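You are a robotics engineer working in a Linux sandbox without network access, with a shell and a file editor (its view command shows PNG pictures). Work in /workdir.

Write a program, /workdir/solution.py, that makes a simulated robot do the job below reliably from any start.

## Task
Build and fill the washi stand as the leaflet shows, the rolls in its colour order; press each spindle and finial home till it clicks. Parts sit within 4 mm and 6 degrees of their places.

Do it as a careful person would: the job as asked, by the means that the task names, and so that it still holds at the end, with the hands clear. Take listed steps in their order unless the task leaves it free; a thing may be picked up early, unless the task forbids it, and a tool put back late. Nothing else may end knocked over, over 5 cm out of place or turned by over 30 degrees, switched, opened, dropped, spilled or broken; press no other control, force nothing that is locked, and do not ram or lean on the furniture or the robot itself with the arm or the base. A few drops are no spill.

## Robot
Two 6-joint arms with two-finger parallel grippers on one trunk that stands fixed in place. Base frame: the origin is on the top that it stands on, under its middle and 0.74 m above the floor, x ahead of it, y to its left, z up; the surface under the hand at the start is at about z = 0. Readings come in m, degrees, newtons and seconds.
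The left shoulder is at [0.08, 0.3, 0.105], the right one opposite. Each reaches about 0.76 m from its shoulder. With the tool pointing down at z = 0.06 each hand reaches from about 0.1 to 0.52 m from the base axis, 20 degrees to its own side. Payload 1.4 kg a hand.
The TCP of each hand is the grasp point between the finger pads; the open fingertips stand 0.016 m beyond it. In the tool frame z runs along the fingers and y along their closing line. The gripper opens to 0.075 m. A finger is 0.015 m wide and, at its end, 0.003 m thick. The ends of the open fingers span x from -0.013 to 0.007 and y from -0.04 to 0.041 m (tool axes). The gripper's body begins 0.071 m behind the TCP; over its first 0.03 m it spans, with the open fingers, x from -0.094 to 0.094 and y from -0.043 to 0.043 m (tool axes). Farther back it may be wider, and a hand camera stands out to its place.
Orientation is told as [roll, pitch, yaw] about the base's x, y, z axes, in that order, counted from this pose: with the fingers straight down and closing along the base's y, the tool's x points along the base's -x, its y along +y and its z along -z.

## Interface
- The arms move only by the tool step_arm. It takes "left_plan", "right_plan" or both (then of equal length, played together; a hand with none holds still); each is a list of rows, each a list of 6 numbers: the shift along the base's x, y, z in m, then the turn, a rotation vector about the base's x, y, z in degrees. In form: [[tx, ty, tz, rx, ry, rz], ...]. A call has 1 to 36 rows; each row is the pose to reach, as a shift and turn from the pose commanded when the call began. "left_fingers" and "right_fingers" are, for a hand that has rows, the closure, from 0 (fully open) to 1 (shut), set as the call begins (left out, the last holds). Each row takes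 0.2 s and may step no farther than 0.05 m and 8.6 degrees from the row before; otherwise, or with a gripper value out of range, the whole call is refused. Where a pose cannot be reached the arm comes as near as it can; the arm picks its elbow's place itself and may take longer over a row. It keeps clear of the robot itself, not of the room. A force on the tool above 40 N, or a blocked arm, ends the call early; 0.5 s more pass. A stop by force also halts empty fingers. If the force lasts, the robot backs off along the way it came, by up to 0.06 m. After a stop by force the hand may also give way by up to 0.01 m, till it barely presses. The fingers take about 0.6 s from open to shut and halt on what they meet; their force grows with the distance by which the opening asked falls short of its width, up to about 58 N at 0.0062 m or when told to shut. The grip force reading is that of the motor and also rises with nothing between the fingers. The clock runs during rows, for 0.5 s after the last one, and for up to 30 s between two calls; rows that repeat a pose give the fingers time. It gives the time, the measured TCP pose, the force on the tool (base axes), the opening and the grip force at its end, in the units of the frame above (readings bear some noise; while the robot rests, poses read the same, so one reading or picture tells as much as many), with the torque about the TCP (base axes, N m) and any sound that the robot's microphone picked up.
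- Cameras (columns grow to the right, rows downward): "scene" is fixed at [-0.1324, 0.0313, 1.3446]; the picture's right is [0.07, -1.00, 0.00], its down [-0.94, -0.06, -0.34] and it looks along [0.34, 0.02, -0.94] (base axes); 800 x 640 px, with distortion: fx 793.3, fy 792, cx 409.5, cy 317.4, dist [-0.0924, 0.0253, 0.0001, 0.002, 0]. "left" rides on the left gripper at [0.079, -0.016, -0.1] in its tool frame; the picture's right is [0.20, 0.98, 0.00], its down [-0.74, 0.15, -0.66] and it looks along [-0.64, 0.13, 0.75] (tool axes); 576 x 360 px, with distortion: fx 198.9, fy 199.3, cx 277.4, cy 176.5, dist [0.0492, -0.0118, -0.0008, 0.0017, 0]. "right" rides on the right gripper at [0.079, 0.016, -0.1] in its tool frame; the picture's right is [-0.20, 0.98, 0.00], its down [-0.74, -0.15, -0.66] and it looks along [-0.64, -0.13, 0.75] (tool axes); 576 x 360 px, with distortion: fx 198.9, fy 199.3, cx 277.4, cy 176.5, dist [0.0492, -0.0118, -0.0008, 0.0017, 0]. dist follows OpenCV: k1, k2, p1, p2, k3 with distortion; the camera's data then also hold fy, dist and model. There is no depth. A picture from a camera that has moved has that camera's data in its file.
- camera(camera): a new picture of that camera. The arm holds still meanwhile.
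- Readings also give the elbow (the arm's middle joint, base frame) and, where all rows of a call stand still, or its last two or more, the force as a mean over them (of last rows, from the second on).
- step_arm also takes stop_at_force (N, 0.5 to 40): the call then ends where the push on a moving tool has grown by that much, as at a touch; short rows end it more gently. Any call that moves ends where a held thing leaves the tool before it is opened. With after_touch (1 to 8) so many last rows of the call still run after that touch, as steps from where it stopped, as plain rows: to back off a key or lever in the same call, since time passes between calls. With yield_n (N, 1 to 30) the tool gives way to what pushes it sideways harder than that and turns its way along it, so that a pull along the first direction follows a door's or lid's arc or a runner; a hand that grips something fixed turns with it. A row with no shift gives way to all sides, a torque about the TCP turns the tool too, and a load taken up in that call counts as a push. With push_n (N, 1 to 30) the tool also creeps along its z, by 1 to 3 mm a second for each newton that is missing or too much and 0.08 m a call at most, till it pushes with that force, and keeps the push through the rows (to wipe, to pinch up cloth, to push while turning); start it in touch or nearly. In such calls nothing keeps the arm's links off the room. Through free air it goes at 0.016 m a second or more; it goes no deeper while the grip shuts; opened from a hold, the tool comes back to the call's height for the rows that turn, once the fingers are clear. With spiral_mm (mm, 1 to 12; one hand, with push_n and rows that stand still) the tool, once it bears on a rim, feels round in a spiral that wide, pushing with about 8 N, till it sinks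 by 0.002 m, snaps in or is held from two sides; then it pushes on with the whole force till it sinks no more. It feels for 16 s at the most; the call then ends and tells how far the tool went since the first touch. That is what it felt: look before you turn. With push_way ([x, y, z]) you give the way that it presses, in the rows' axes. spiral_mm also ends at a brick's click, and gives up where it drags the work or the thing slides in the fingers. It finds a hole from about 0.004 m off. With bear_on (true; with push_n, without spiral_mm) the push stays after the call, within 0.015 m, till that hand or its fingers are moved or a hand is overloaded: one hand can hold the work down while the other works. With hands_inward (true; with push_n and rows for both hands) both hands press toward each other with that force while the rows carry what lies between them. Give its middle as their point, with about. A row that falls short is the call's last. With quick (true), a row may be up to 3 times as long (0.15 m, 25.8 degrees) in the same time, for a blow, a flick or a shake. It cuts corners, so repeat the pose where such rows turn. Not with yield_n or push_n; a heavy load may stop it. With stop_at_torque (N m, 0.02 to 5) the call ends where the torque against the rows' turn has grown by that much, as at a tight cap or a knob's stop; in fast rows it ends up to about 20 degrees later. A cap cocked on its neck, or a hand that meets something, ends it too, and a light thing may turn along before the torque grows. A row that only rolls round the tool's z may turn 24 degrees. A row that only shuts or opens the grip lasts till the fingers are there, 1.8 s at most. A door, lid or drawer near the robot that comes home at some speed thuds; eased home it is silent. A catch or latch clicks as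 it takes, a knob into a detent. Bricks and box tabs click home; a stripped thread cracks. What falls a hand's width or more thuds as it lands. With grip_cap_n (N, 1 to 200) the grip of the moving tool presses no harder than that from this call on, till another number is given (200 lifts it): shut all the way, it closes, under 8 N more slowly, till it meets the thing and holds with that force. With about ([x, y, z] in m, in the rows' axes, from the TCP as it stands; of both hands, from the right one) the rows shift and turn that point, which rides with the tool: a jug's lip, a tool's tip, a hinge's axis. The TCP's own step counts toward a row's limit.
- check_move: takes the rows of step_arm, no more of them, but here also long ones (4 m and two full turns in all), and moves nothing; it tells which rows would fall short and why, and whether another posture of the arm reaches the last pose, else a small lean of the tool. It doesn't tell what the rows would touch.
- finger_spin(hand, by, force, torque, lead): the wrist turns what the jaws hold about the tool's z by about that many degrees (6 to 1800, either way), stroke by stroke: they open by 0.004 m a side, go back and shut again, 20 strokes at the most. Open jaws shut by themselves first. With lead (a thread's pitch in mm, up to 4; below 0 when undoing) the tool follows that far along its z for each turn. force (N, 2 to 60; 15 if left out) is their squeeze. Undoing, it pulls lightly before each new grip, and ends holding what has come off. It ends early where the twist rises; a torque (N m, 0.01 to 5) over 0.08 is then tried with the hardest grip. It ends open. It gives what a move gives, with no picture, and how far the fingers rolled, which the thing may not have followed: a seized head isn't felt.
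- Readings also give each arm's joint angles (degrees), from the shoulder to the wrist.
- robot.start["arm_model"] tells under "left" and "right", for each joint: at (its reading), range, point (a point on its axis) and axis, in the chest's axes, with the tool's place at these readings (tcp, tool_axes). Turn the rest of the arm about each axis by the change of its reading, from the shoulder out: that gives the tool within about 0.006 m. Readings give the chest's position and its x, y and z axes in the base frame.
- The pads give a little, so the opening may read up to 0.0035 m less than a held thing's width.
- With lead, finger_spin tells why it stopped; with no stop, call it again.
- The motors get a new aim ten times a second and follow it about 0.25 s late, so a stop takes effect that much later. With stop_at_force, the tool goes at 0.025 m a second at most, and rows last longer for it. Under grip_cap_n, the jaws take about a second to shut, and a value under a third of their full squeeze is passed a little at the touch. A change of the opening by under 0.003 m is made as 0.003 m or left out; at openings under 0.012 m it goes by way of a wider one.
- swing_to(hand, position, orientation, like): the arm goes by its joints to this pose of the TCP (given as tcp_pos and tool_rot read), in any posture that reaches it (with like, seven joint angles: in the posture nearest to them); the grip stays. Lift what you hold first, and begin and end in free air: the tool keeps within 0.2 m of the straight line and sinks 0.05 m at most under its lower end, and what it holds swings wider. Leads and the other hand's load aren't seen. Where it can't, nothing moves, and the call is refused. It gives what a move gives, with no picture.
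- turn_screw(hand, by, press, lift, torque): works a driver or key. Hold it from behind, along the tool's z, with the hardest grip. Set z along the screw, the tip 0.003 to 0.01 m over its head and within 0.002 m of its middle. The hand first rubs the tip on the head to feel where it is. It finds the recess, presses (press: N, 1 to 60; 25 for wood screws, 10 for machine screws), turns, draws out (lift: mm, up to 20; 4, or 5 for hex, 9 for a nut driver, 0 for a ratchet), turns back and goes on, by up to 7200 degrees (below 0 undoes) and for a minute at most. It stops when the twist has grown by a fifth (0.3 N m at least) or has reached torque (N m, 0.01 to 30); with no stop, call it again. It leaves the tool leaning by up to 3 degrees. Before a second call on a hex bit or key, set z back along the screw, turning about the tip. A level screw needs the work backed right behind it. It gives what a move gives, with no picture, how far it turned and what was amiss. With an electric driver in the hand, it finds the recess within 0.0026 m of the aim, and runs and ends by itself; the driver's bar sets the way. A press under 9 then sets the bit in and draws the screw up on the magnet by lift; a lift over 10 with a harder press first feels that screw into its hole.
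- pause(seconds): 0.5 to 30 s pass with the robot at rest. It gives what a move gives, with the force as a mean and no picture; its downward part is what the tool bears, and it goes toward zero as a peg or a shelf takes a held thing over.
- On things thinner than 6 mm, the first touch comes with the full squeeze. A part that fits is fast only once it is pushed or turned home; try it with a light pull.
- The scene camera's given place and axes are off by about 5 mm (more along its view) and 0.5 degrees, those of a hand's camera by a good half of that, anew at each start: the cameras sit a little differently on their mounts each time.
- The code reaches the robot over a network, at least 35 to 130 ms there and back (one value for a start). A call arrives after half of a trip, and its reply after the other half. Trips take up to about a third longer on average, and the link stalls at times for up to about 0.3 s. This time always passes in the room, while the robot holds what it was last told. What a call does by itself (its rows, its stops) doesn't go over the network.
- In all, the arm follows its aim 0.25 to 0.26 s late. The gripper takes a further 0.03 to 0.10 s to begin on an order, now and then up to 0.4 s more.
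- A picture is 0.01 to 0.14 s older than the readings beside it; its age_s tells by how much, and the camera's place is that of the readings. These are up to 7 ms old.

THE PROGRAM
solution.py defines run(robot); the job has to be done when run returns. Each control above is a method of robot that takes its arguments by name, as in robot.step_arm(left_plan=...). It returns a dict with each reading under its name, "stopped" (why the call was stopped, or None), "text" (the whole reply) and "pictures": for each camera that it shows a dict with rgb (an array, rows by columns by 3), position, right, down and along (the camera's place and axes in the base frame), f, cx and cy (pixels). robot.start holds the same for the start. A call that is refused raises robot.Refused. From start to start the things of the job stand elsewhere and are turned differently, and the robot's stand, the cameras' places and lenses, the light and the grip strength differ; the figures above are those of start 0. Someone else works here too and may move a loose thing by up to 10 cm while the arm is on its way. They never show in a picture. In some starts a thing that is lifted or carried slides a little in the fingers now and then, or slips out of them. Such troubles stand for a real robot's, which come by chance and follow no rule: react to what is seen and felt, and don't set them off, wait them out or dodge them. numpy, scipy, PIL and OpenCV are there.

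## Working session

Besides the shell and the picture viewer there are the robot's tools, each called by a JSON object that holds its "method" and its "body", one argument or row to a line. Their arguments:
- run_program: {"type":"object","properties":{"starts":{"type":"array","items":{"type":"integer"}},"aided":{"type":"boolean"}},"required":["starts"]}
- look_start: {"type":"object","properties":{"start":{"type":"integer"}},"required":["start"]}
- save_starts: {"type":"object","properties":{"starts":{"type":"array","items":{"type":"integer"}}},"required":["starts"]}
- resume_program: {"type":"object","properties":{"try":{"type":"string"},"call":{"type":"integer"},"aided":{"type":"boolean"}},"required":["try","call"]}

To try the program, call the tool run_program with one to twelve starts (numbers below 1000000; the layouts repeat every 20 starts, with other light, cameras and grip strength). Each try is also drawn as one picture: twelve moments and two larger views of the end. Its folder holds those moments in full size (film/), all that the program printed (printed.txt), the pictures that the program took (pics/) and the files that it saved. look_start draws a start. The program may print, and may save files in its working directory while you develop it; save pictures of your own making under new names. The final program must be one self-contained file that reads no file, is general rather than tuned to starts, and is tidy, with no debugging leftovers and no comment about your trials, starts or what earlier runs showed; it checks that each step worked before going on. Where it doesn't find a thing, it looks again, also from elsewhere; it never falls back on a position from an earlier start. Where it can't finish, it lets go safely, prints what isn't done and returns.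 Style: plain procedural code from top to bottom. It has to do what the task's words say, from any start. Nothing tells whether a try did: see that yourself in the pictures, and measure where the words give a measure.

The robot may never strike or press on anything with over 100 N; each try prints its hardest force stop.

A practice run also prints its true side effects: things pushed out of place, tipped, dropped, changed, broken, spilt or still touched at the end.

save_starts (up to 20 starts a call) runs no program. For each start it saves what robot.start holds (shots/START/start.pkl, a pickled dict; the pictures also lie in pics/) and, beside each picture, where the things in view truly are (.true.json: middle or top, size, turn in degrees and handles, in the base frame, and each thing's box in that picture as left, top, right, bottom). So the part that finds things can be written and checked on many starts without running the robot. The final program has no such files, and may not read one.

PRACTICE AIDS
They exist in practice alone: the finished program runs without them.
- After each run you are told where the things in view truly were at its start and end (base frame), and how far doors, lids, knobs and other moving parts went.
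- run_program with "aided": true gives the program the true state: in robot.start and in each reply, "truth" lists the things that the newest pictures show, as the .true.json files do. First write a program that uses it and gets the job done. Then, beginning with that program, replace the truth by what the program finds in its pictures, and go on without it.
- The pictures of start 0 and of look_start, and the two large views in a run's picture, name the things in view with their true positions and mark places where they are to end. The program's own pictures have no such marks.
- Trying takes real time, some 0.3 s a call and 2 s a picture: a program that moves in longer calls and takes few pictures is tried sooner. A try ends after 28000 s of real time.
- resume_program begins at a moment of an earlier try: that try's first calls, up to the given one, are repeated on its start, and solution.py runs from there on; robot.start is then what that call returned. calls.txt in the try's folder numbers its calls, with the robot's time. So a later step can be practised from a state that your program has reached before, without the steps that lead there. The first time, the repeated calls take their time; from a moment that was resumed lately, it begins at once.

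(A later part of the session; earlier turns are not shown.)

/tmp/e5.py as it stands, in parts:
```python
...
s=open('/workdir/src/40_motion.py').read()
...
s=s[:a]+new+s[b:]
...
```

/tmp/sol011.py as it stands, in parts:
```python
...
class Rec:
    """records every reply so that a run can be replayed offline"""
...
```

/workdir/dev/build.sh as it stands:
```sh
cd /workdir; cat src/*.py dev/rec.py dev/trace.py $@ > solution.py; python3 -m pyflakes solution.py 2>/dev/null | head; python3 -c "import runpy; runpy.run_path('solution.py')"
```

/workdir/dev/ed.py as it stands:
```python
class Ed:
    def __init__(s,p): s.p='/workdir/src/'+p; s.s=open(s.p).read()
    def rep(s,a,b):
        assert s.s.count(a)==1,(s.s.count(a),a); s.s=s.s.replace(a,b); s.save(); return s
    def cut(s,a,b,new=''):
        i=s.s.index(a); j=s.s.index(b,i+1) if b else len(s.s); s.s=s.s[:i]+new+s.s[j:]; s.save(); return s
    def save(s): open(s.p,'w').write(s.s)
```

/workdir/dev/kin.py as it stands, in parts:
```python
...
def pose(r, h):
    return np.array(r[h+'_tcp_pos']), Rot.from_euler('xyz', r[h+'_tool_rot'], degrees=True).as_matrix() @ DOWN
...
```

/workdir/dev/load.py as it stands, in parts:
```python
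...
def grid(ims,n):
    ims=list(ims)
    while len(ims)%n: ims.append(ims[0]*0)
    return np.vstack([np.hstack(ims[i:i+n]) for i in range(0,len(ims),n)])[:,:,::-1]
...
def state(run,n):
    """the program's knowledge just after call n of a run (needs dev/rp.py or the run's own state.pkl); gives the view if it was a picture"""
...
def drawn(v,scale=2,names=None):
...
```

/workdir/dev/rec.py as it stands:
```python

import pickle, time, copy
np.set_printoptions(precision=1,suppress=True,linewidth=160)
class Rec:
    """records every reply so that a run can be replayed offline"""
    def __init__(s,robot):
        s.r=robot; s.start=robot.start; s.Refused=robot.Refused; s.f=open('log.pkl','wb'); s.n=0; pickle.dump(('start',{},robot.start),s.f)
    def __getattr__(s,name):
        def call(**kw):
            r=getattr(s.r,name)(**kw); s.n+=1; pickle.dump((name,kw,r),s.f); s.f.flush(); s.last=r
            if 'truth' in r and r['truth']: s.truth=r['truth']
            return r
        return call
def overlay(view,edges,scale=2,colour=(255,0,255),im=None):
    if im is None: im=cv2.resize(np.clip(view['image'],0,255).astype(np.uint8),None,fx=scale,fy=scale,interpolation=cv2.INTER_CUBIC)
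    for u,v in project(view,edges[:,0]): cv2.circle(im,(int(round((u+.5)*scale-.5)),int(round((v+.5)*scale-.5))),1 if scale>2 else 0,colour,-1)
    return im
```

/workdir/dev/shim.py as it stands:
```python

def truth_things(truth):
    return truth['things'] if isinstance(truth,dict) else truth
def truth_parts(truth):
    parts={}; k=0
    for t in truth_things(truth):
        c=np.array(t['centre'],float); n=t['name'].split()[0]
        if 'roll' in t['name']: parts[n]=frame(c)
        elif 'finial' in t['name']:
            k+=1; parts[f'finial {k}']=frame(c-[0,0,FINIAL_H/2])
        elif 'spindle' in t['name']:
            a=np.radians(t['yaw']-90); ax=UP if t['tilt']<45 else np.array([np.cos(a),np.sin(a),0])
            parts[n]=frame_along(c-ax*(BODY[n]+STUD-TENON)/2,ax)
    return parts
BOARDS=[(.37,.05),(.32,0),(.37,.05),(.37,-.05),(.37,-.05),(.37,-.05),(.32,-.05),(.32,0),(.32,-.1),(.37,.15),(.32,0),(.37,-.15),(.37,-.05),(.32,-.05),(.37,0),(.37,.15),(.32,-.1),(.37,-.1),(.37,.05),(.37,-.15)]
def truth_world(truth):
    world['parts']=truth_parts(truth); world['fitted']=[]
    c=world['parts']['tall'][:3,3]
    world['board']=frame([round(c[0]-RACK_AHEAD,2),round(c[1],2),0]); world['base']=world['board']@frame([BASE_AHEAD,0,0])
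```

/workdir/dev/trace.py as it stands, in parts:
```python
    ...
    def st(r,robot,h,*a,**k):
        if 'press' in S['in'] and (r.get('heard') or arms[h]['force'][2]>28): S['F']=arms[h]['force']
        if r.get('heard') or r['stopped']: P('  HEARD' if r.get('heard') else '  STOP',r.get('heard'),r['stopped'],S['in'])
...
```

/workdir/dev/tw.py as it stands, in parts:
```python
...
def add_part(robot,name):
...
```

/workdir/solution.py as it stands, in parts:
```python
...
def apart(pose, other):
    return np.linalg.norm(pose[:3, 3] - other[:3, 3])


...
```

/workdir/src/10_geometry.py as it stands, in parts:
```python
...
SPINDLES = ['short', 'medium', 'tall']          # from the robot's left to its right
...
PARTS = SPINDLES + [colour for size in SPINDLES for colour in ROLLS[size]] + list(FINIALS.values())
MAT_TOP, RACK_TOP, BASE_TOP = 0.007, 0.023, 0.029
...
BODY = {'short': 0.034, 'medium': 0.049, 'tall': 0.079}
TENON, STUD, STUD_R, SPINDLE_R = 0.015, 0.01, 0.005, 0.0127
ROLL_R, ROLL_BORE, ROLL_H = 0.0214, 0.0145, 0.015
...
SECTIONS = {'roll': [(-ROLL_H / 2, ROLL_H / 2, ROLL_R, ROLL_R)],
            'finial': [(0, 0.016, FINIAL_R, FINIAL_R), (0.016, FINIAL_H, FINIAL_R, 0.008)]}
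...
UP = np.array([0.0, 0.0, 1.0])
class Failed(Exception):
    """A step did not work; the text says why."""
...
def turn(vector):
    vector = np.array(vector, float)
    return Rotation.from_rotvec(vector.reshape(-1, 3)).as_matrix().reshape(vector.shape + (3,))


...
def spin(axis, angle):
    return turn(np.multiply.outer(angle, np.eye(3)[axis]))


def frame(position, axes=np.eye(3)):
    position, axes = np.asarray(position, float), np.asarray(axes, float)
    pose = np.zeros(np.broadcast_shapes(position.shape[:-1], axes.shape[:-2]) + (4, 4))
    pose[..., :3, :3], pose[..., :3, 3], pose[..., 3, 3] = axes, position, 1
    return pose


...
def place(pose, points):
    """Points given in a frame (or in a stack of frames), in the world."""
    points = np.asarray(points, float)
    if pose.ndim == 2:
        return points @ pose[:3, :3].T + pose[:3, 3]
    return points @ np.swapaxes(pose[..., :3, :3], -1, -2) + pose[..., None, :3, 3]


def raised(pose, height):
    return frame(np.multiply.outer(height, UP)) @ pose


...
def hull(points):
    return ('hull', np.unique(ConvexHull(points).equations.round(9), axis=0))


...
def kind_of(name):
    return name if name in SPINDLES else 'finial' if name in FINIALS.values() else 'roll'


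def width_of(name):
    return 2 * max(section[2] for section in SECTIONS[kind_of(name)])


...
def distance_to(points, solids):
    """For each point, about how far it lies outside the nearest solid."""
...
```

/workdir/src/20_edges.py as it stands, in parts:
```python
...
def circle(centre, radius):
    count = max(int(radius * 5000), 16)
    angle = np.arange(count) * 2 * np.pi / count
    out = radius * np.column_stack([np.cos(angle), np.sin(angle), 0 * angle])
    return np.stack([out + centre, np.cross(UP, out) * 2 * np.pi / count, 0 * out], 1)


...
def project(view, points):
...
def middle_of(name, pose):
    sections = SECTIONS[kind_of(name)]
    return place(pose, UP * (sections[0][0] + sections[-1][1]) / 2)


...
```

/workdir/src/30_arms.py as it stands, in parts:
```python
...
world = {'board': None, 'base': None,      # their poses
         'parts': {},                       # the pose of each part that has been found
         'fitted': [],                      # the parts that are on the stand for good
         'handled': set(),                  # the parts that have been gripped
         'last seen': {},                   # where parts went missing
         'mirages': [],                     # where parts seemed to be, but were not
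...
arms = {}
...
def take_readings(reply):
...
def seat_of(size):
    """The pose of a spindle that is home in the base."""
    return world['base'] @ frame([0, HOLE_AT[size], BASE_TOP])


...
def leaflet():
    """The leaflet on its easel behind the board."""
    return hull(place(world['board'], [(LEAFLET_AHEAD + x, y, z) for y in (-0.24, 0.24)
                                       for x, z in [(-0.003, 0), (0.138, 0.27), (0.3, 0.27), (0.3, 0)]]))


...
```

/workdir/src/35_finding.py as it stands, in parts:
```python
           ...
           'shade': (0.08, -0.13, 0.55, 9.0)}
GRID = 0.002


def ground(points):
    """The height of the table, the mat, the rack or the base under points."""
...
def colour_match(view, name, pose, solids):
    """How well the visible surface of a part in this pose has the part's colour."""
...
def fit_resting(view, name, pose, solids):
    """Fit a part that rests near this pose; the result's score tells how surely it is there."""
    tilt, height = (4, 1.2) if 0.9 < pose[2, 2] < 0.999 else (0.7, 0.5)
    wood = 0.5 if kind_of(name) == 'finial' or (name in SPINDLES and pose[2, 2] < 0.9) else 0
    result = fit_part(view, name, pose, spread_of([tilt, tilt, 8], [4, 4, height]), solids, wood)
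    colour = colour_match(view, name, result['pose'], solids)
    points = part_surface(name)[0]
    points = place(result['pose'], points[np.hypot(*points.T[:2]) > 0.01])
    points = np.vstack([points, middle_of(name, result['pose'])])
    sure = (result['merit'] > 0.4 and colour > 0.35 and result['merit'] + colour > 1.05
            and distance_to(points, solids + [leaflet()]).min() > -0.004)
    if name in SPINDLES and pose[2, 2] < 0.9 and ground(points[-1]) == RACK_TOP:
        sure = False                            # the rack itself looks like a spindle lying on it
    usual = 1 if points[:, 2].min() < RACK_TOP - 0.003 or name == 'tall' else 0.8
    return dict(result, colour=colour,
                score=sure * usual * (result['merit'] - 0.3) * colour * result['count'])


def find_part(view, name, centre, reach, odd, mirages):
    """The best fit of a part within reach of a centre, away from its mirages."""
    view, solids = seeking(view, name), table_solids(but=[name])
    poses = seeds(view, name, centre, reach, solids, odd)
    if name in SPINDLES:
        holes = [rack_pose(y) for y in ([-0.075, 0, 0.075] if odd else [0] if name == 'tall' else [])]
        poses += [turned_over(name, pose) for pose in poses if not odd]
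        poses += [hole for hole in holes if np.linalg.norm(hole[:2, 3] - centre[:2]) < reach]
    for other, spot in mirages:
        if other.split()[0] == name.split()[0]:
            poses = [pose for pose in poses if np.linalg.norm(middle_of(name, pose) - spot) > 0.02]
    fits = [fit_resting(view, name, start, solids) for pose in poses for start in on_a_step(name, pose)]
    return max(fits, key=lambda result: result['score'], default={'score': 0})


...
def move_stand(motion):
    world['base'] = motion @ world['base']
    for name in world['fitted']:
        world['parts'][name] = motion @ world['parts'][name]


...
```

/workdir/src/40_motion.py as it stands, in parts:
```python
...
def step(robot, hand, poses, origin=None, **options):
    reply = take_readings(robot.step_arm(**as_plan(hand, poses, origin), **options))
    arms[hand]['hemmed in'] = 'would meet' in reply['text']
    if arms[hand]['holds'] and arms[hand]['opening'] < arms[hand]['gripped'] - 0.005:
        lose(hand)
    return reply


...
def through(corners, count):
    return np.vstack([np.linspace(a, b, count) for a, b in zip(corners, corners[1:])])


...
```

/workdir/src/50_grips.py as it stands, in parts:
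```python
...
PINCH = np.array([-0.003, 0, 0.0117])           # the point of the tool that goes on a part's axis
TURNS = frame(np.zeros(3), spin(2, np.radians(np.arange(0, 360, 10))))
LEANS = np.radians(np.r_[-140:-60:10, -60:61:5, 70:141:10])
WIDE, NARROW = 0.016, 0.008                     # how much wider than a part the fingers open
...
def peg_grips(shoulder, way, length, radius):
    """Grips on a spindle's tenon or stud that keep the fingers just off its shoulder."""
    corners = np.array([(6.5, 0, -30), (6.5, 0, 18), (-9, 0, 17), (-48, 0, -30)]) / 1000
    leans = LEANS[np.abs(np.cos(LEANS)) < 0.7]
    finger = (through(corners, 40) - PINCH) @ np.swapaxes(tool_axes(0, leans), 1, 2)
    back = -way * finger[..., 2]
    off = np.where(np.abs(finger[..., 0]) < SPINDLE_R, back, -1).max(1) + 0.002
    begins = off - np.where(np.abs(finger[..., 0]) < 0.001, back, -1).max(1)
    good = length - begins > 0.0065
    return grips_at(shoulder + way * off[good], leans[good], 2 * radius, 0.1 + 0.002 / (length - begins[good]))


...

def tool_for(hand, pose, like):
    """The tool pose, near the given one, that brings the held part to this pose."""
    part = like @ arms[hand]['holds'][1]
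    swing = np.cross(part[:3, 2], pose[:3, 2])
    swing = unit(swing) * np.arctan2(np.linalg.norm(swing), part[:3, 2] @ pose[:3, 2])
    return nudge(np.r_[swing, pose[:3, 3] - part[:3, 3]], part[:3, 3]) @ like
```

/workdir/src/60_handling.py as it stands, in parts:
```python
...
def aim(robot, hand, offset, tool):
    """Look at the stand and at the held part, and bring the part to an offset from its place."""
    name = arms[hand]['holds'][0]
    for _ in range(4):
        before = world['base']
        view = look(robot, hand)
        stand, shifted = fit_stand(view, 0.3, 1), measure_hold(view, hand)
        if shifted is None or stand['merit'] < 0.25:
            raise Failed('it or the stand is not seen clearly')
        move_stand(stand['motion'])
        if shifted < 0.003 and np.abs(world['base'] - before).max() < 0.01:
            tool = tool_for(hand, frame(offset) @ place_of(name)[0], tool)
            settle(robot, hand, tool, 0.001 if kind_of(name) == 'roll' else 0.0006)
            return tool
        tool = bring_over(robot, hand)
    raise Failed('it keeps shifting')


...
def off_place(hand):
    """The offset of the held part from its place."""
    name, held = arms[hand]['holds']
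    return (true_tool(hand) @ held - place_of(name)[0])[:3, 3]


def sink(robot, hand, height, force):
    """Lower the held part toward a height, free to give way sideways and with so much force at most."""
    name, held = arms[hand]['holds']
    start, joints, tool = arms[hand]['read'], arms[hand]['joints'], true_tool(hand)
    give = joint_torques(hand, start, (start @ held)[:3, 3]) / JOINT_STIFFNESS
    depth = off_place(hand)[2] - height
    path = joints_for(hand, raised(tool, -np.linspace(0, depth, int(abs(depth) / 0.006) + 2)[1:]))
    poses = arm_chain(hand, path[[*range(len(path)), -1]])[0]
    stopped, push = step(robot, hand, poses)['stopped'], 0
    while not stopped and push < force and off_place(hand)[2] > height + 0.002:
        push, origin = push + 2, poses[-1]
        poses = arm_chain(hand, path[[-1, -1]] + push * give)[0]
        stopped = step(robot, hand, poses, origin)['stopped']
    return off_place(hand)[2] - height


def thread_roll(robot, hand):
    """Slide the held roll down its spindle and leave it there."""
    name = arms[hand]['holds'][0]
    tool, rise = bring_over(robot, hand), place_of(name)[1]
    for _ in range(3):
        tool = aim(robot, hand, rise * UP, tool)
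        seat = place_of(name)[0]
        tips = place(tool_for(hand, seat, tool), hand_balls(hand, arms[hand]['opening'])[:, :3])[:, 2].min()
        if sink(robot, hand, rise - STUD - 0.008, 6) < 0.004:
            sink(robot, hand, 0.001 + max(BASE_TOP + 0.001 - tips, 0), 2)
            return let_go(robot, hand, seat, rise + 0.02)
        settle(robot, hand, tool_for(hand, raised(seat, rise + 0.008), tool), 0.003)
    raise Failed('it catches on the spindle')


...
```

```bash
cd /workdir; export OMP_NUM_THREADS=1 OPENBLAS_NUM_THREADS=1; cat /tmp/h1.txt /tmp/h2.txt; cat > /tmp/g9.py <<'E'
exec(open('dev/load.py').read())
PAD = np.array([(6.5, 0, -30), (6.5, 0, 18), (-9, 0, 17), (-48, 0, -30)]) / 1000
def length_held(name, held):
    z0, z1 = max(SECTIONS[kind_of(name)], key=lambda s: min(s[2:]))[:2]
    axis = place(held, np.outer(np.linspace(z0, z1, 60), UP))
    pads = hull(np.vstack([PAD + [0, 0.05, 0], PAD - [0, 0.05, 0]]))
    return (z1 - z0) * np.mean(distance_to(axis, [pads]) < 0)
out=[]
for f in glob.glob('/tmp/holds/*.pkl'):
    for rec in pickle.load(open(f,'rb')):
        if len(rec)<7: continue
        n,v,w,a,doubt,r,H=rec; h=v['name']; name=a[h]['holds'][0]
        if a[h]['gripped']>width_of(name)-0.005 and a[h]['gripped']<width_of(name)+0.005: out.append((round(length_held(name,H)*1000,1),f[11:-4],n,name,doubt,(H[:3,3]*1000).round(1).tolist()))
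out.sort(); print(len(out)); print(np.percentile([o[0] for o in out],[1,5,10,50]))
for o in out[:45]: print(o)
E
python3 /tmp/g9.py
```

```text
024_start56 17 None
017_start41 43 None
024_start61 43 None
017_start40 47 None
016_start39 52 None
016_start12 44 None
016_start16 50 None
537
[ 4.    7.44  8.8  13.  ]
(np.float64(1.0), '024_start56', 214, 'orange', 1, [-6.8, 0.4, 20.3])
(np.float64(1.9), '016_start39', 482, 'finial 1', 1, [-7.8, 0.1, 30.7])
(np.float64(1.9), '016_start39', 486, 'finial 1', 1, [-7.7, 0.3, 30.8])
(np.float64(2.1), '016_start39', 480, 'finial 1', 1, [-7.9, 0.0, 30.6])
(np.float64(2.8), '024_start56', 212, 'orange', 3, [-6.6, 0.3, 20.3])
(np.float64(4.0), '011_start13', 724, 'finial 2', 1, [-9.3, 0.2, 28.7])
(np.float64(4.0), '011_start13', 727, 'finial 2', 1, [-9.2, 0.0, 28.7])
(np.float64(5.1), '017_start40', 543, 'finial 3', 1, [-2.7, -0.4, 27.8])
(np.float64(5.3), '017_start40', 519, 'finial 3', 1, [-2.7, -0.4, 27.5])
(np.float64(5.3), '017_start40', 529, 'finial 3', 1, [-2.7, -0.5, 27.5])
(np.float64(5.3), '017_start40', 536, 'finial 3', 1, [-2.7, -0.4, 27.7])
(np.float64(5.6), '017_start40', 499, 'finial 3', 1, [-2.7, -0.4, 27.3])
(np.float64(5.6), '017_start40', 510, 'finial 3', 1, [-2.7, -0.4, 27.4])
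(np.float64(5.8), '014_start18', 283, 'red', 1, [2.0, 0.4, 19.1])
(np.float64(5.9), '017_start40', 478, 'finial 3', 3, [-2.9, -0.3, 27.3])
(np.float64(5.9), '017_start40', 480, 'finial 3', 1, [-3.0, -0.4, 27.2])
(np.float64(5.9), '017_start40', 483, 'finial 3', 1, [-2.8, -0.4, 27.2])
(np.float64(5.9), '017_start40', 489, 'finial 3', 1, [-2.7, -0.4, 27.2])
(np.float64(6.0), '014_start18', 281, 'red', 3, [2.0, 0.2, 18.9])
(np.float64(6.2), '024_start61', 242, 'red', 1, [-4.2, -0.0, 18.6])
(np.float64(6.2), '024_start61', 244, 'red', 1, [-4.2, 0.0, 18.7])
(np.float64(7.2), '014_start16', 284, 'green', 1, [-1.7, -0.1, 17.7])
(np.float64(7.2), '014_start16', 287, 'green', 1, [-1.8, -0.1, 17.8])
(np.float64(7.2), '014_start16', 309, 'teal', 3, [-4.4, -0.1, 17.6])
(np.float64(7.2), '014_start16', 311, 'teal', 1, [-4.3, -0.1, 17.6])
(np.float64(7.2), '016_start12', 298, 'teal', 3, [-2.4, 0.2, 17.6])
(np.float64(7.2), '016_start12', 300, 'teal', 1, [-2.6, 0.4, 17.7])
(np.float64(7.5), '014_start16', 333, 'blue', 1, [-2.5, 0.1, 17.4])
(np.float64(7.5), '016_start12', 468, 'finial 2', 1, [0.9, -0.5, 25.8])
(np.float64(7.7), '016_start12', 465, 'finial 2', 1, [0.6, -0.4, 25.6])
(np.float64(7.7), '016_start12', 476, 'finial 2', 1, [0.2, -0.8, 25.6])
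(np.float64(7.8), '013_start3', 372, 'black', 1, [-7.3, -0.2, 16.9])
(np.float64(7.8), '014_start12', 289, 'teal', 1, [-2.1, 0.2, 17.2])
(np.float64(7.8), '014_start16', 331, 'blue', 3, [-2.5, 0.0, 17.3])
(np.float64(7.8), '016_start16', 366, 'blue', 1, [-1.6, 0.0, 17.3])
(np.float64(8.0), '013_start3', 369, 'black', 3, [-7.1, -0.2, 16.7])
(np.float64(8.0), '014_start12', 287, 'teal', 3, [-1.9, 0.1, 17.1])
(np.float64(8.0), '014_start12', 400, 'finial 1', 1, [-2.5, -0.4, 24.8])
(np.float64(8.0), '014_start12', 403, 'finial 1', 1, [-2.6, 0.0, 24.8])
(np.float64(8.0), '014_start12', 411, 'finial 1', 1, [-2.7, 0.3, 24.7])
(np.float64(8.0), '014_start12', 422, 'finial 1', 1, [-2.9, 0.2, 24.6])
(np.float64(8.0), '016_start16', 364, 'blue', 3, [-1.6, -0.1, 17.1])
(np.float64(8.2), '014_start18', 369, 'teal', 3, [-4.8, -0.0, 16.6])
(np.float64(8.2), '017_start40', 380, 'white', 3, [-4.6, -0.0, 16.5])
(np.float64(8.2), '017_start40', 383, 'white', 1, [-4.7, -0.0, 16.6])
```

```bash
cd /workdir; export OMP_NUM_THREADS=1 OPENBLAS_NUM_THREADS=1; cat > /tmp/e9.py <<'E'
exec(open('/workdir/dev/ed.py').read())
e=Ed('50_grips.py')
e.rep('''TURNS = frame(''','''PAD = np.array([(6.5, 0, -30), (6.5, 0, 18), (-9, 0, 17), (-48, 0, -30)]) / 1000
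TURNS = frame(''')
e.rep('''    corners = np.array([(6.5, 0, -30), (6.5, 0, 18), (-9, 0, 17), (-48, 0, -30)]) / 1000
''','').rep("through(corners, 40)","through(PAD, 40)")
e.rep('''def tool_for(hand, pose, like):''','''def length_held(name, pose):
    """How long a piece of a part's thick middle lies between the pads, given its pose in the tool frame."""
    low, high = max(SECTIONS[kind_of(name)], key=lambda section: min(section[2:]))[:2]
    axis = place(pose, np.outer(np.linspace(low, high, 60), UP))
    return (high - low) * np.mean(distance_to(axis, [hull(np.vstack([PAD + [0, 1, 0], PAD - [0, 1, 0]]))]) < 0)


def tool_for(hand, pose, like):''')
e=Ed('60_handling.py')
e.rep('''        move_stand(stand['motion'])
        if shifted < 0.003''','''        move_stand(stand['motion'])
        if length_held(*arms[hand]['holds']) < 0.0055:
            raise Failed('it has slid to the fingertips')
        if shifted < 0.003''')
e.rep('''        stopped = step(robot, hand, poses, origin)['stopped']
    return off_place(hand)[2] - height
''','''        stopped = step(robot, hand, poses, origin)['stopped']
    short = off_place(hand)[2] - height
    if not stopped and short > 0.005 and force:     # ease off, or the arm would spring when it comes free
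        step(robot, hand, np.linspace(poses[-1], arms[hand]['read'], 4)[1:], poses[-1])
    return short
''')
e.rep('''        if sink(robot, hand, rise - STUD - 0.008, 6) < 0.004:
            sink(robot, hand, 0.001 + max(BASE_TOP + 0.001 - tips, 0), 2)
            return''','''        if (sink(robot, hand, rise - STUD - 0.008, 6) < 0.004
                and sink(robot, hand, 0.001 + max(BASE_TOP + 0.001 - tips, 0), 2) < 0.009):
            return''')
e=Ed('35_finding.py')
e.rep('''    points = np.vstack([points, middle_of(name, result['pose'])])
    sure = (result['merit'] > 0.4 and colour > 0.35 and result['merit'] + colour > 1.05
            and distance_to(points, solids + [leaflet()]).min() > -0.004)
    if name in SPINDLES and pose[2, 2] < 0.9 and ground(points[-1]) == RACK_TOP:
''','''    middle = middle_of(name, result['pose'])
    if kind_of(name) != 'roll' or middle[2] < BASE_TOP + ROLL_H:
        points = np.vstack([points, middle])    # only a roll that hangs on a spindle has a thing in it
    sure = (result['merit'] > 0.4 and colour > 0.35 and result['merit'] + colour > 1.05
            and distance_to(points, solids + [leaflet()]).min() > -0.004)
    if name in SPINDLES and pose[2, 2] < 0.9 and ground(middle) == RACK_TOP:
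''')
e.rep('''def find_part(view,''','''def hanging_poses(view, name, centre, reach, solids):
    """Poses in which a roll that has caught askew on a spindle shows its colour best."""
    tilts = [turn(0.3 * side) for side in circle(0 * UP, 1)[::8, 0]]
    poses = [raised(seat_of(size), height) @ frame(0 * UP, tilt) for size in SPINDLES
             if size in world['fitted'] and np.linalg.norm((seat_of(size)[:3, 3] - centre)[:2]) < reach
             for height in np.arange(BODY[size] + STUD, ROLL_H, -0.005) for tilt in tilts]
    return sorted(poses, key=lambda pose: -colour_match(view, name, pose, solids))[:6]


def find_part(view,''')
e.rep('''    for other, spot in mirages:
        if other.split''','''    elif kind_of(name) == 'roll' and name in world['handled']:
        poses += hanging_poses(view, name, centre, reach, solids)
    for other, spot in mirages:
        if other.split''')
E
python3 /tmp/e9.py; sed -n 1,25p src/20_edges.py; cat > /tmp/g10.py <<'E'
exec(open('dev/load.py').read())
ims=[]
for n in (232,244,246,251,254,258):
    v=state('024_start56',n); world['parts'].pop('orange',None); t=time.time()
    r=find_part(v,'orange',seat_of('medium')[:3,3],0.15,False,()); print(n,round(time.time()-t,1),{k:r[k] for k in ('score','merit','colour','count')},(r['pose'][:3,3]-seat_of('medium')[:3,3])*1000,r['pose'][:3,2])
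    world['parts']['orange']=r['pose']; u,w=project(v,r['pose'][None,:3,3])[0].astype(int)*3
    ims.append(cv2.getRectSubPix(drawn(v,3),(330,330),(float(u),float(w))))
cv2.imwrite('/tmp/a.png',grid(ims,3))
E
python3 /tmp/g10.py
```

```text
# ---------------------------------------------------------------- outlines
# An outline is an array of rows: a point on an edge, the step to the next such point, and
# the way into the wood.  The longer that last is, up to 1, the more the edge is sought as a
# border of wood rather than as any change of colour.

def line(start, end, wood=np.zeros(3)):
    start, end = np.asarray(start, float), np.asarray(end, float)
    count = max(int(np.linalg.norm(end - start) / 0.0015), 2)
    points = start + np.outer((np.arange(count) + 0.5) / count, end - start)
    return np.stack(np.broadcast_arrays(points, (end - start) / count, wood), 1)


def circle(centre, radius):
    count = max(int(radius * 5000), 16)
    angle = np.arange(count) * 2 * np.pi / count
    out = radius * np.column_stack([np.cos(angle), np.sin(angle), 0 * angle])
    return np.stack([out + centre, np.cross(UP, out) * 2 * np.pi / count, 0 * out], 1)


def rectangle(half, height, wood_inside=0):
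    corners = np.array([(1, 1, 1), (-1, 1, 1), (-1, -1, 1), (1, -1, 1)]) * [*half, height]
    return np.vstack([line(a, b, wood_inside * np.cross(UP, unit(b - a)))
                      for a, b in zip(corners, np.roll(corners, -1, 0))])


232 57.0 {'score': np.float64(48.42788956615266), 'merit': np.float32(0.87505996), 'colour': np.float32(0.8097465), 'count': 130} [-2.    3.79 47.49] [-0.19  0.48  0.86]
244 47.5 {'score': np.float64(32.1477058831033), 'merit': np.float32(0.80337673), 'colour': np.float32(0.806365), 'count': 99} [-0.23  5.55 43.96] [-0.2   0.46  0.87]
246 44.2 {'score': np.float64(49.97873149262232), 'merit': np.float32(0.85628587), 'colour': np.float32(0.78534627), 'count': 143} [-1.88  3.87 47.27] [-0.19  0.48  0.85]
251 43.9 {'score': np.float64(-0.0), 'merit': np.float32(0.03159428), 'colour': np.float32(0.113360204), 'count': 81} [-79.01 -88.34 -14.44] [ 0. -0.  1.]
254 45.0 {'score': np.float64(22.604855415298687), 'merit': np.float32(0.5520532), 'colour': np.float32(0.7095164), 'count': 158} [-0.85  3.7  44.25] [-0.29 -0.04  0.96]
258 45.8 {'score': np.float64(50.33469664060516), 'merit': np.float32(0.94692343), 'colour': np.float32(0.56875926), 'count': 171} [-1.48  3.9  42.37] [-0.18  0.3   0.94]
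```

View /tmp/a.png

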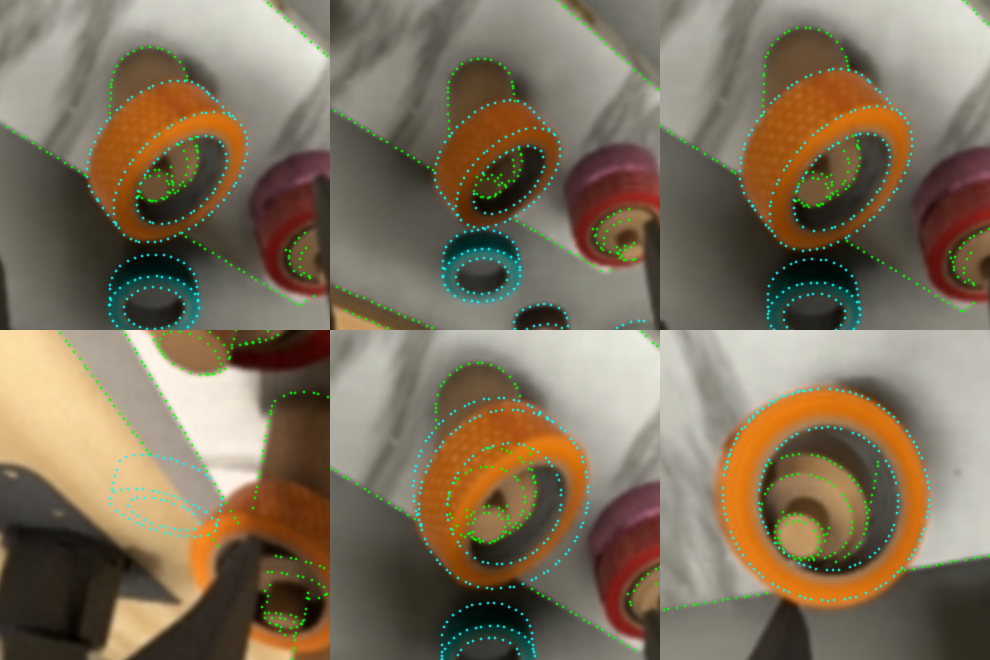

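```bash
cd /workdir; export OMP_NUM_THREADS=1 OPENBLAS_NUM_THREADS=1; cat > /tmp/e10.py <<'E'
exec(open('/workdir/dev/ed.py').read())
e=Ed('35_finding.py')
e.rep('''    tilts = [turn(0.3 * side) for side in circle(0 * UP, 1)[::8, 0]]
    poses = [raised(seat_of(size), height) @ frame(0 * UP, tilt) for size in SPINDLES
             if size in world['fitted'] and np.linalg.norm((seat_of(size)[:3, 3] - centre)[:2]) < reach
             for height in np.arange(BODY[size] + STUD, ROLL_H, -0.005) for tilt in tilts]
''','''    poses = []
    for size in SPINDLES:
        if size in world['fitted'] and np.linalg.norm((seat_of(size)[:3, 3] - centre)[:2]) < reach:
            skews = [frame(height * UP, spin(1, 0.22)) for height in np.arange(ROLL_H, BODY[size], 0.005)]
            skews += [frame([0.004, 0, BODY[size] + above], spin(1, 0.5)) for above in (-0.003, 0.002, 0.007)]
            poses += [seat_of(size) @ about @ skew for about in TURNS[::4] for skew in skews]
''').rep("(4, 1.2) if 0.9 < pose[2, 2] < 0.999","(4, 1.2) if 0.7 < pose[2, 2] < 0.999")
e=Ed('50_grips.py')
e.rep("TURNS = frame(np.zeros(3), spin(2, np.radians(np.arange(0, 360, 10))))\n","")
e=Ed('35_finding.py')
e.rep("GRID = 0.002\n","GRID = 0.002\nTURNS = frame(0 * UP, spin(2, np.radians(np.arange(0, 360, 10))))\n")
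E
python3 /tmp/e10.py; python3 /tmp/g10.py; python3 - <<'E'
exec(open('dev/load.py').read())
state('024_start56',229)
pickle.dump((world,arms),open('/workdir/dev/st.pkl','wb')); print(world['fitted'], [a['holds'] for a in arms.values()])
E
cat > dev/res.py <<'E'

def _resume():
    G=globals(); run1=G['run']
    def fit_mount(*a): pass
    import pickle
    w,a=pickle.load(open('/workdir/dev/st.pkl','rb')); world.update(w); arms.update(a)
    def run(robot):
        G['_S']['robot']=robot=Rec(robot)
        take_readings(robot.pause(seconds=0.5))
        for name in [n for n in PARTS if n not in world['fitted']][:2]: add_part(robot,name)
    G['run']=run
_resume()
E
grep -n "dev/st.pkl\|/workdir" -r dev/*.py | head -5; bash dev/build.sh dev/res.py; sed -n 228,231p runs/024_start56/calls.txt
```

```text
232 1.5 {'score': np.float64(48.57461524968676), 'merit': np.float32(0.877034), 'colour': np.float32(0.8094213), 'count': 130} [-1.29  4.41 46.13] [-0.21  0.48  0.85]
244 1.3 {'score': np.float64(34.76869721673868), 'merit': np.float32(0.81063324), 'colour': np.float32(0.8344286), 'count': 102} [-1.15  4.44 45.65] [-0.17  0.49  0.86]
246 1.4 {'score': np.float64(50.553986327497235), 'merit': np.float32(0.862036), 'colour': np.float32(0.78625834), 'count': 143} [-1.26  4.48 46.02] [-0.21  0.48  0.85]
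251 1.3 {'score': np.float64(34.582876313876795), 'merit': np.float32(0.80285394), 'colour': np.float32(0.7815137), 'count': 110} [-1.49  3.9  46.38] [-0.19  0.48  0.85]
254 1.2 {'score': np.float64(51.968116375802886), 'merit': np.float32(0.8827523), 'colour': np.float32(0.76350194), 'count': 146} [-1.12  4.59 45.59] [-0.2   0.48  0.86]
258 1.6 {'score': np.float64(51.662524025591395), 'merit': np.float32(0.9508436), 'colour': np.float32(0.54818916), 'count': 181} [-2.24  4.11 47.13] [-0.23  0.45  0.86]
['tall', 'short', 'medium', 'pink', 'red'] [None, None]
dev/ba.py:1:import sys; sys.path.insert(0,'/workdir/dev')
dev/ed.py:2:    def __init__(s,p): s.p='/workdir/src/'+p; s.s=open(s.p).read()
dev/errfit.py:1:import sys; sys.path.insert(0,'/workdir/dev')
dev/fing.py:1:import sys; sys.path.insert(0,'/workdir/dev')
dev/fing2.py:1:import sys; sys.path.insert(0,'/workdir/dev')
228 338.6 s step_arm
229 338.6 s camera
230 342.7 s step_arm
231 346.4 s step_arm
```

```bash
cd /workdir; python3 - <<'E'
import base64
s=open('dev/res.py').read().replace("pickle.load(open('/workdir/dev/st.pkl','rb'))","pickle.loads(__import__('base64').b64decode(_ST))")
open('dev/res.py','w').write(s)
open('/tmp/st.py','w').write("\n_ST=%r\n"%base64.b64encode(open('dev/st.pkl','rb').read()))
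E
bash dev/build.sh /tmp/st.py dev/res.py
```

```text
(no output)
```

{"method": "resume_program", "body": {
  "try": "024_start56",
  "call": 229
}}

```text
start 56: the program ran to its end; ended at 416 s after 52 calls; force stops 1, the hardest at 90 N; side effects: none; picture: runs/025_start56/film.png
truly, at the start (base frame, m): pink washi roll middle [0.364, -0.186, 0.015], turned -105.0 degrees; red washi roll middle [0.145, -0.042, 0.012], turned 133.0 degrees; orange washi roll middle [0.113, -0.19, 0.008], turned -66.0 degrees; yellow washi roll middle [0.152, 0.115, 0.013], turned 69.0 degrees; green washi roll middle [0.451, -0.294, 0.015], turned -77.0 degrees; teal washi roll middle [0.334, -0.028, 0.015], turned -26.0 degrees; blue washi roll middle [0.374, 0.257, 0.011], turned -58.0 degrees; purple washi roll middle [0.214, -0.424, 0.015], turned -78.0 degrees; black washi roll middle [0.036, -0.175, 0.008], turned -8.0 degrees; white washi roll middle [0.334, 0.107, 0.015], turned -163.0 degrees; short beech spindle middle [0.464, -0.062, 0.02], turned 180.0 degrees; walnut finial middle [0.448, 0.253, 0.015], turned -73.0 degrees; medium beech spindle middle [0.394, 0.089, 0.02], turned 171.0 degrees; walnut finial middle [0.292, -0.489, 0.012], turned -148.0 degrees; tall beech spindle middle [0.425, -0.1, 0.06], turned 90.0 degrees; walnut finial middle [0.357, 0.04, 0.019], turned 11.0 degrees
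truly, at the end (base frame, m): pink washi roll middle [0.245, -0.024, 0.037], turned 74.0 degrees; red washi roll middle [0.246, -0.021, 0.052], turned 84.0 degrees; orange washi roll middle [0.243, -0.1, 0.037], turned -83.0 degrees; yellow washi roll middle [0.245, -0.099, 0.052], turned -2.0 degrees; green washi roll middle [0.451, -0.294, 0.015], turned -77.0 degrees; teal washi roll middle [0.334, -0.028, 0.015], turned -26.0 degrees; blue washi roll middle [0.374, 0.257, 0.011], turned -58.0 degrees; purple washi roll middle [0.214, -0.424, 0.015], turned -78.0 degrees; black washi roll middle [0.036, -0.175, 0.008], turned -8.0 degrees; white washi roll middle [0.334, 0.107, 0.015], turned -163.0 degrees; short beech spindle middle [0.245, -0.022, 0.044], turned -139.0 degrees; walnut finial middle [0.448, 0.253, 0.015], turned -73.0 degrees; medium beech spindle middle [0.245, -0.1, 0.051], turned -167.0 degrees; walnut finial middle [0.292, -0.489, 0.012], turned -148.0 degrees; tall beech spindle middle [0.245, -0.178, 0.066], turned 100.0 degrees; walnut finial middle [0.357, 0.04, 0.019], turned 12.0 degrees
```

```bash
cd /workdir; cut -c1-200 runs/025_start56/trace.txt | head -50
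```

```text
[4]    look r 843/0.79 0.3d 0.3mm stand 508/0.64 
[4]    spot right  ['orange', 'teal'] missing []
[6]    look r 808/0.80 0.1d 0.7mm stand 408/0.70 
[6]    spot right  ['orange', 'teal'] missing []
[6]  plan orange 0.87 left at [231.8 -94.   74.4] ax [-0.18, 0.48, 0.86] lean -20 w43 o59 
[11]    look l 825/0.77 0.2d 2.2mm stand 437/0.64 
[11]    refit 56 m0.92 c0.87 [-0.4 -0.3  1.3]
[16]   gripped orange 0.0427 off [-1.6 -0.2  3. ]
[18]    look l 706/0.78 0.1d 1.2mm stand 336/0.68 
[18]    hold 148 m0.90/0.90 s0.80 shift 0.7
[20]    look l 706/0.88 0.5d 2.7mm stand 535/0.85 
[20]    hold 148 m0.90/0.91 s0.82 shift 0.4
[23]   sink 41 short -0.1 off [-0.6  0.6 40.9] F [ 1.  -1.1  0.5]
[24]   sink 1 short 1.7 off [0.  0.  2.7] F [-0.1  1.6  1.7]
[27]    look l 786/0.90 0.3d 2.8mm stand 604/0.86 
[27]    in place orange True 85 m0.86 [-1.1  0.6  0. ] c0.81
[27] DONE orange t 8
[29]    look l 448/0.85 0.4d 0.8mm stand 181/0.67 
[29]    spot left  ['yellow'] missing []
[29]  plan yellow 1.02 left at [139.9 116.1  12. ] ax [-0.26, 0.02, 0.97] lean 15 w43 o59 
[33]    look l 575/0.81 0.7d 3.3mm stand 269/0.76 
[33]    refit 83 m0.85 c0.94 [-0.3  0.3  0.5]
[38]   gripped yellow 0.0425 off [-0.2  0.   0.8]
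[40]    look l 621/0.81 0.6d 3.0mm stand 268/0.77 
[40]    hold 128 m0.83/0.83 s0.88 shift 1.9
[42]    look l 828/0.69 0.2d 0.6mm stand 352/0.81 
[42]    hold 126 m0.85/0.83 s0.94 shift 0.1
[48]   sink 26 short 0.2 off [ 0.5  0.1 26.2] F [ 0.6 -1.3  0.6]
[49]   sink 1 short 0.3 off [-0.1  0.1  1.3] F [0.2 0.5 0.6]
[52]    look l 909/0.73 0.2d 0.5mm stand 446/0.77 
[52]    in place yellow True 107 m0.86 [ 0.2  0.9 -0.7] c0.86
[52] DONE yellow t 12
```

```bash
cd /workdir; cat > /tmp/e11.py <<'E'
exec(open('/workdir/dev/ed.py').read())
e=Ed('60_handling.py')
e.rep('''    if not stopped and short > 0.005 and force:     # ease off, or the arm would spring when it comes free
        step(robot, hand, np.linspace(poses[-1], arms[hand]['read'], 4)[1:], poses[-1])
''','''    if not stopped and apart(poses[-1], arms[hand]['read']) > 0.012:
        # Ease off, or the arm would spring down when the fingers open.
        step(robot, hand, np.linspace(poses[-1], arms[hand]['read'], 5)[1:], poses[-1])
''').rep("0.001 + max(BASE_TOP + 0.001 - tips, 0), 2)","0.001 + max(BASE_TOP + 0.001 - tips, 0), 0)")
E
python3 /tmp/e11.py; bash dev/build.sh; cp solution.py /tmp/sol_026.py
```

```text
(no output)
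```

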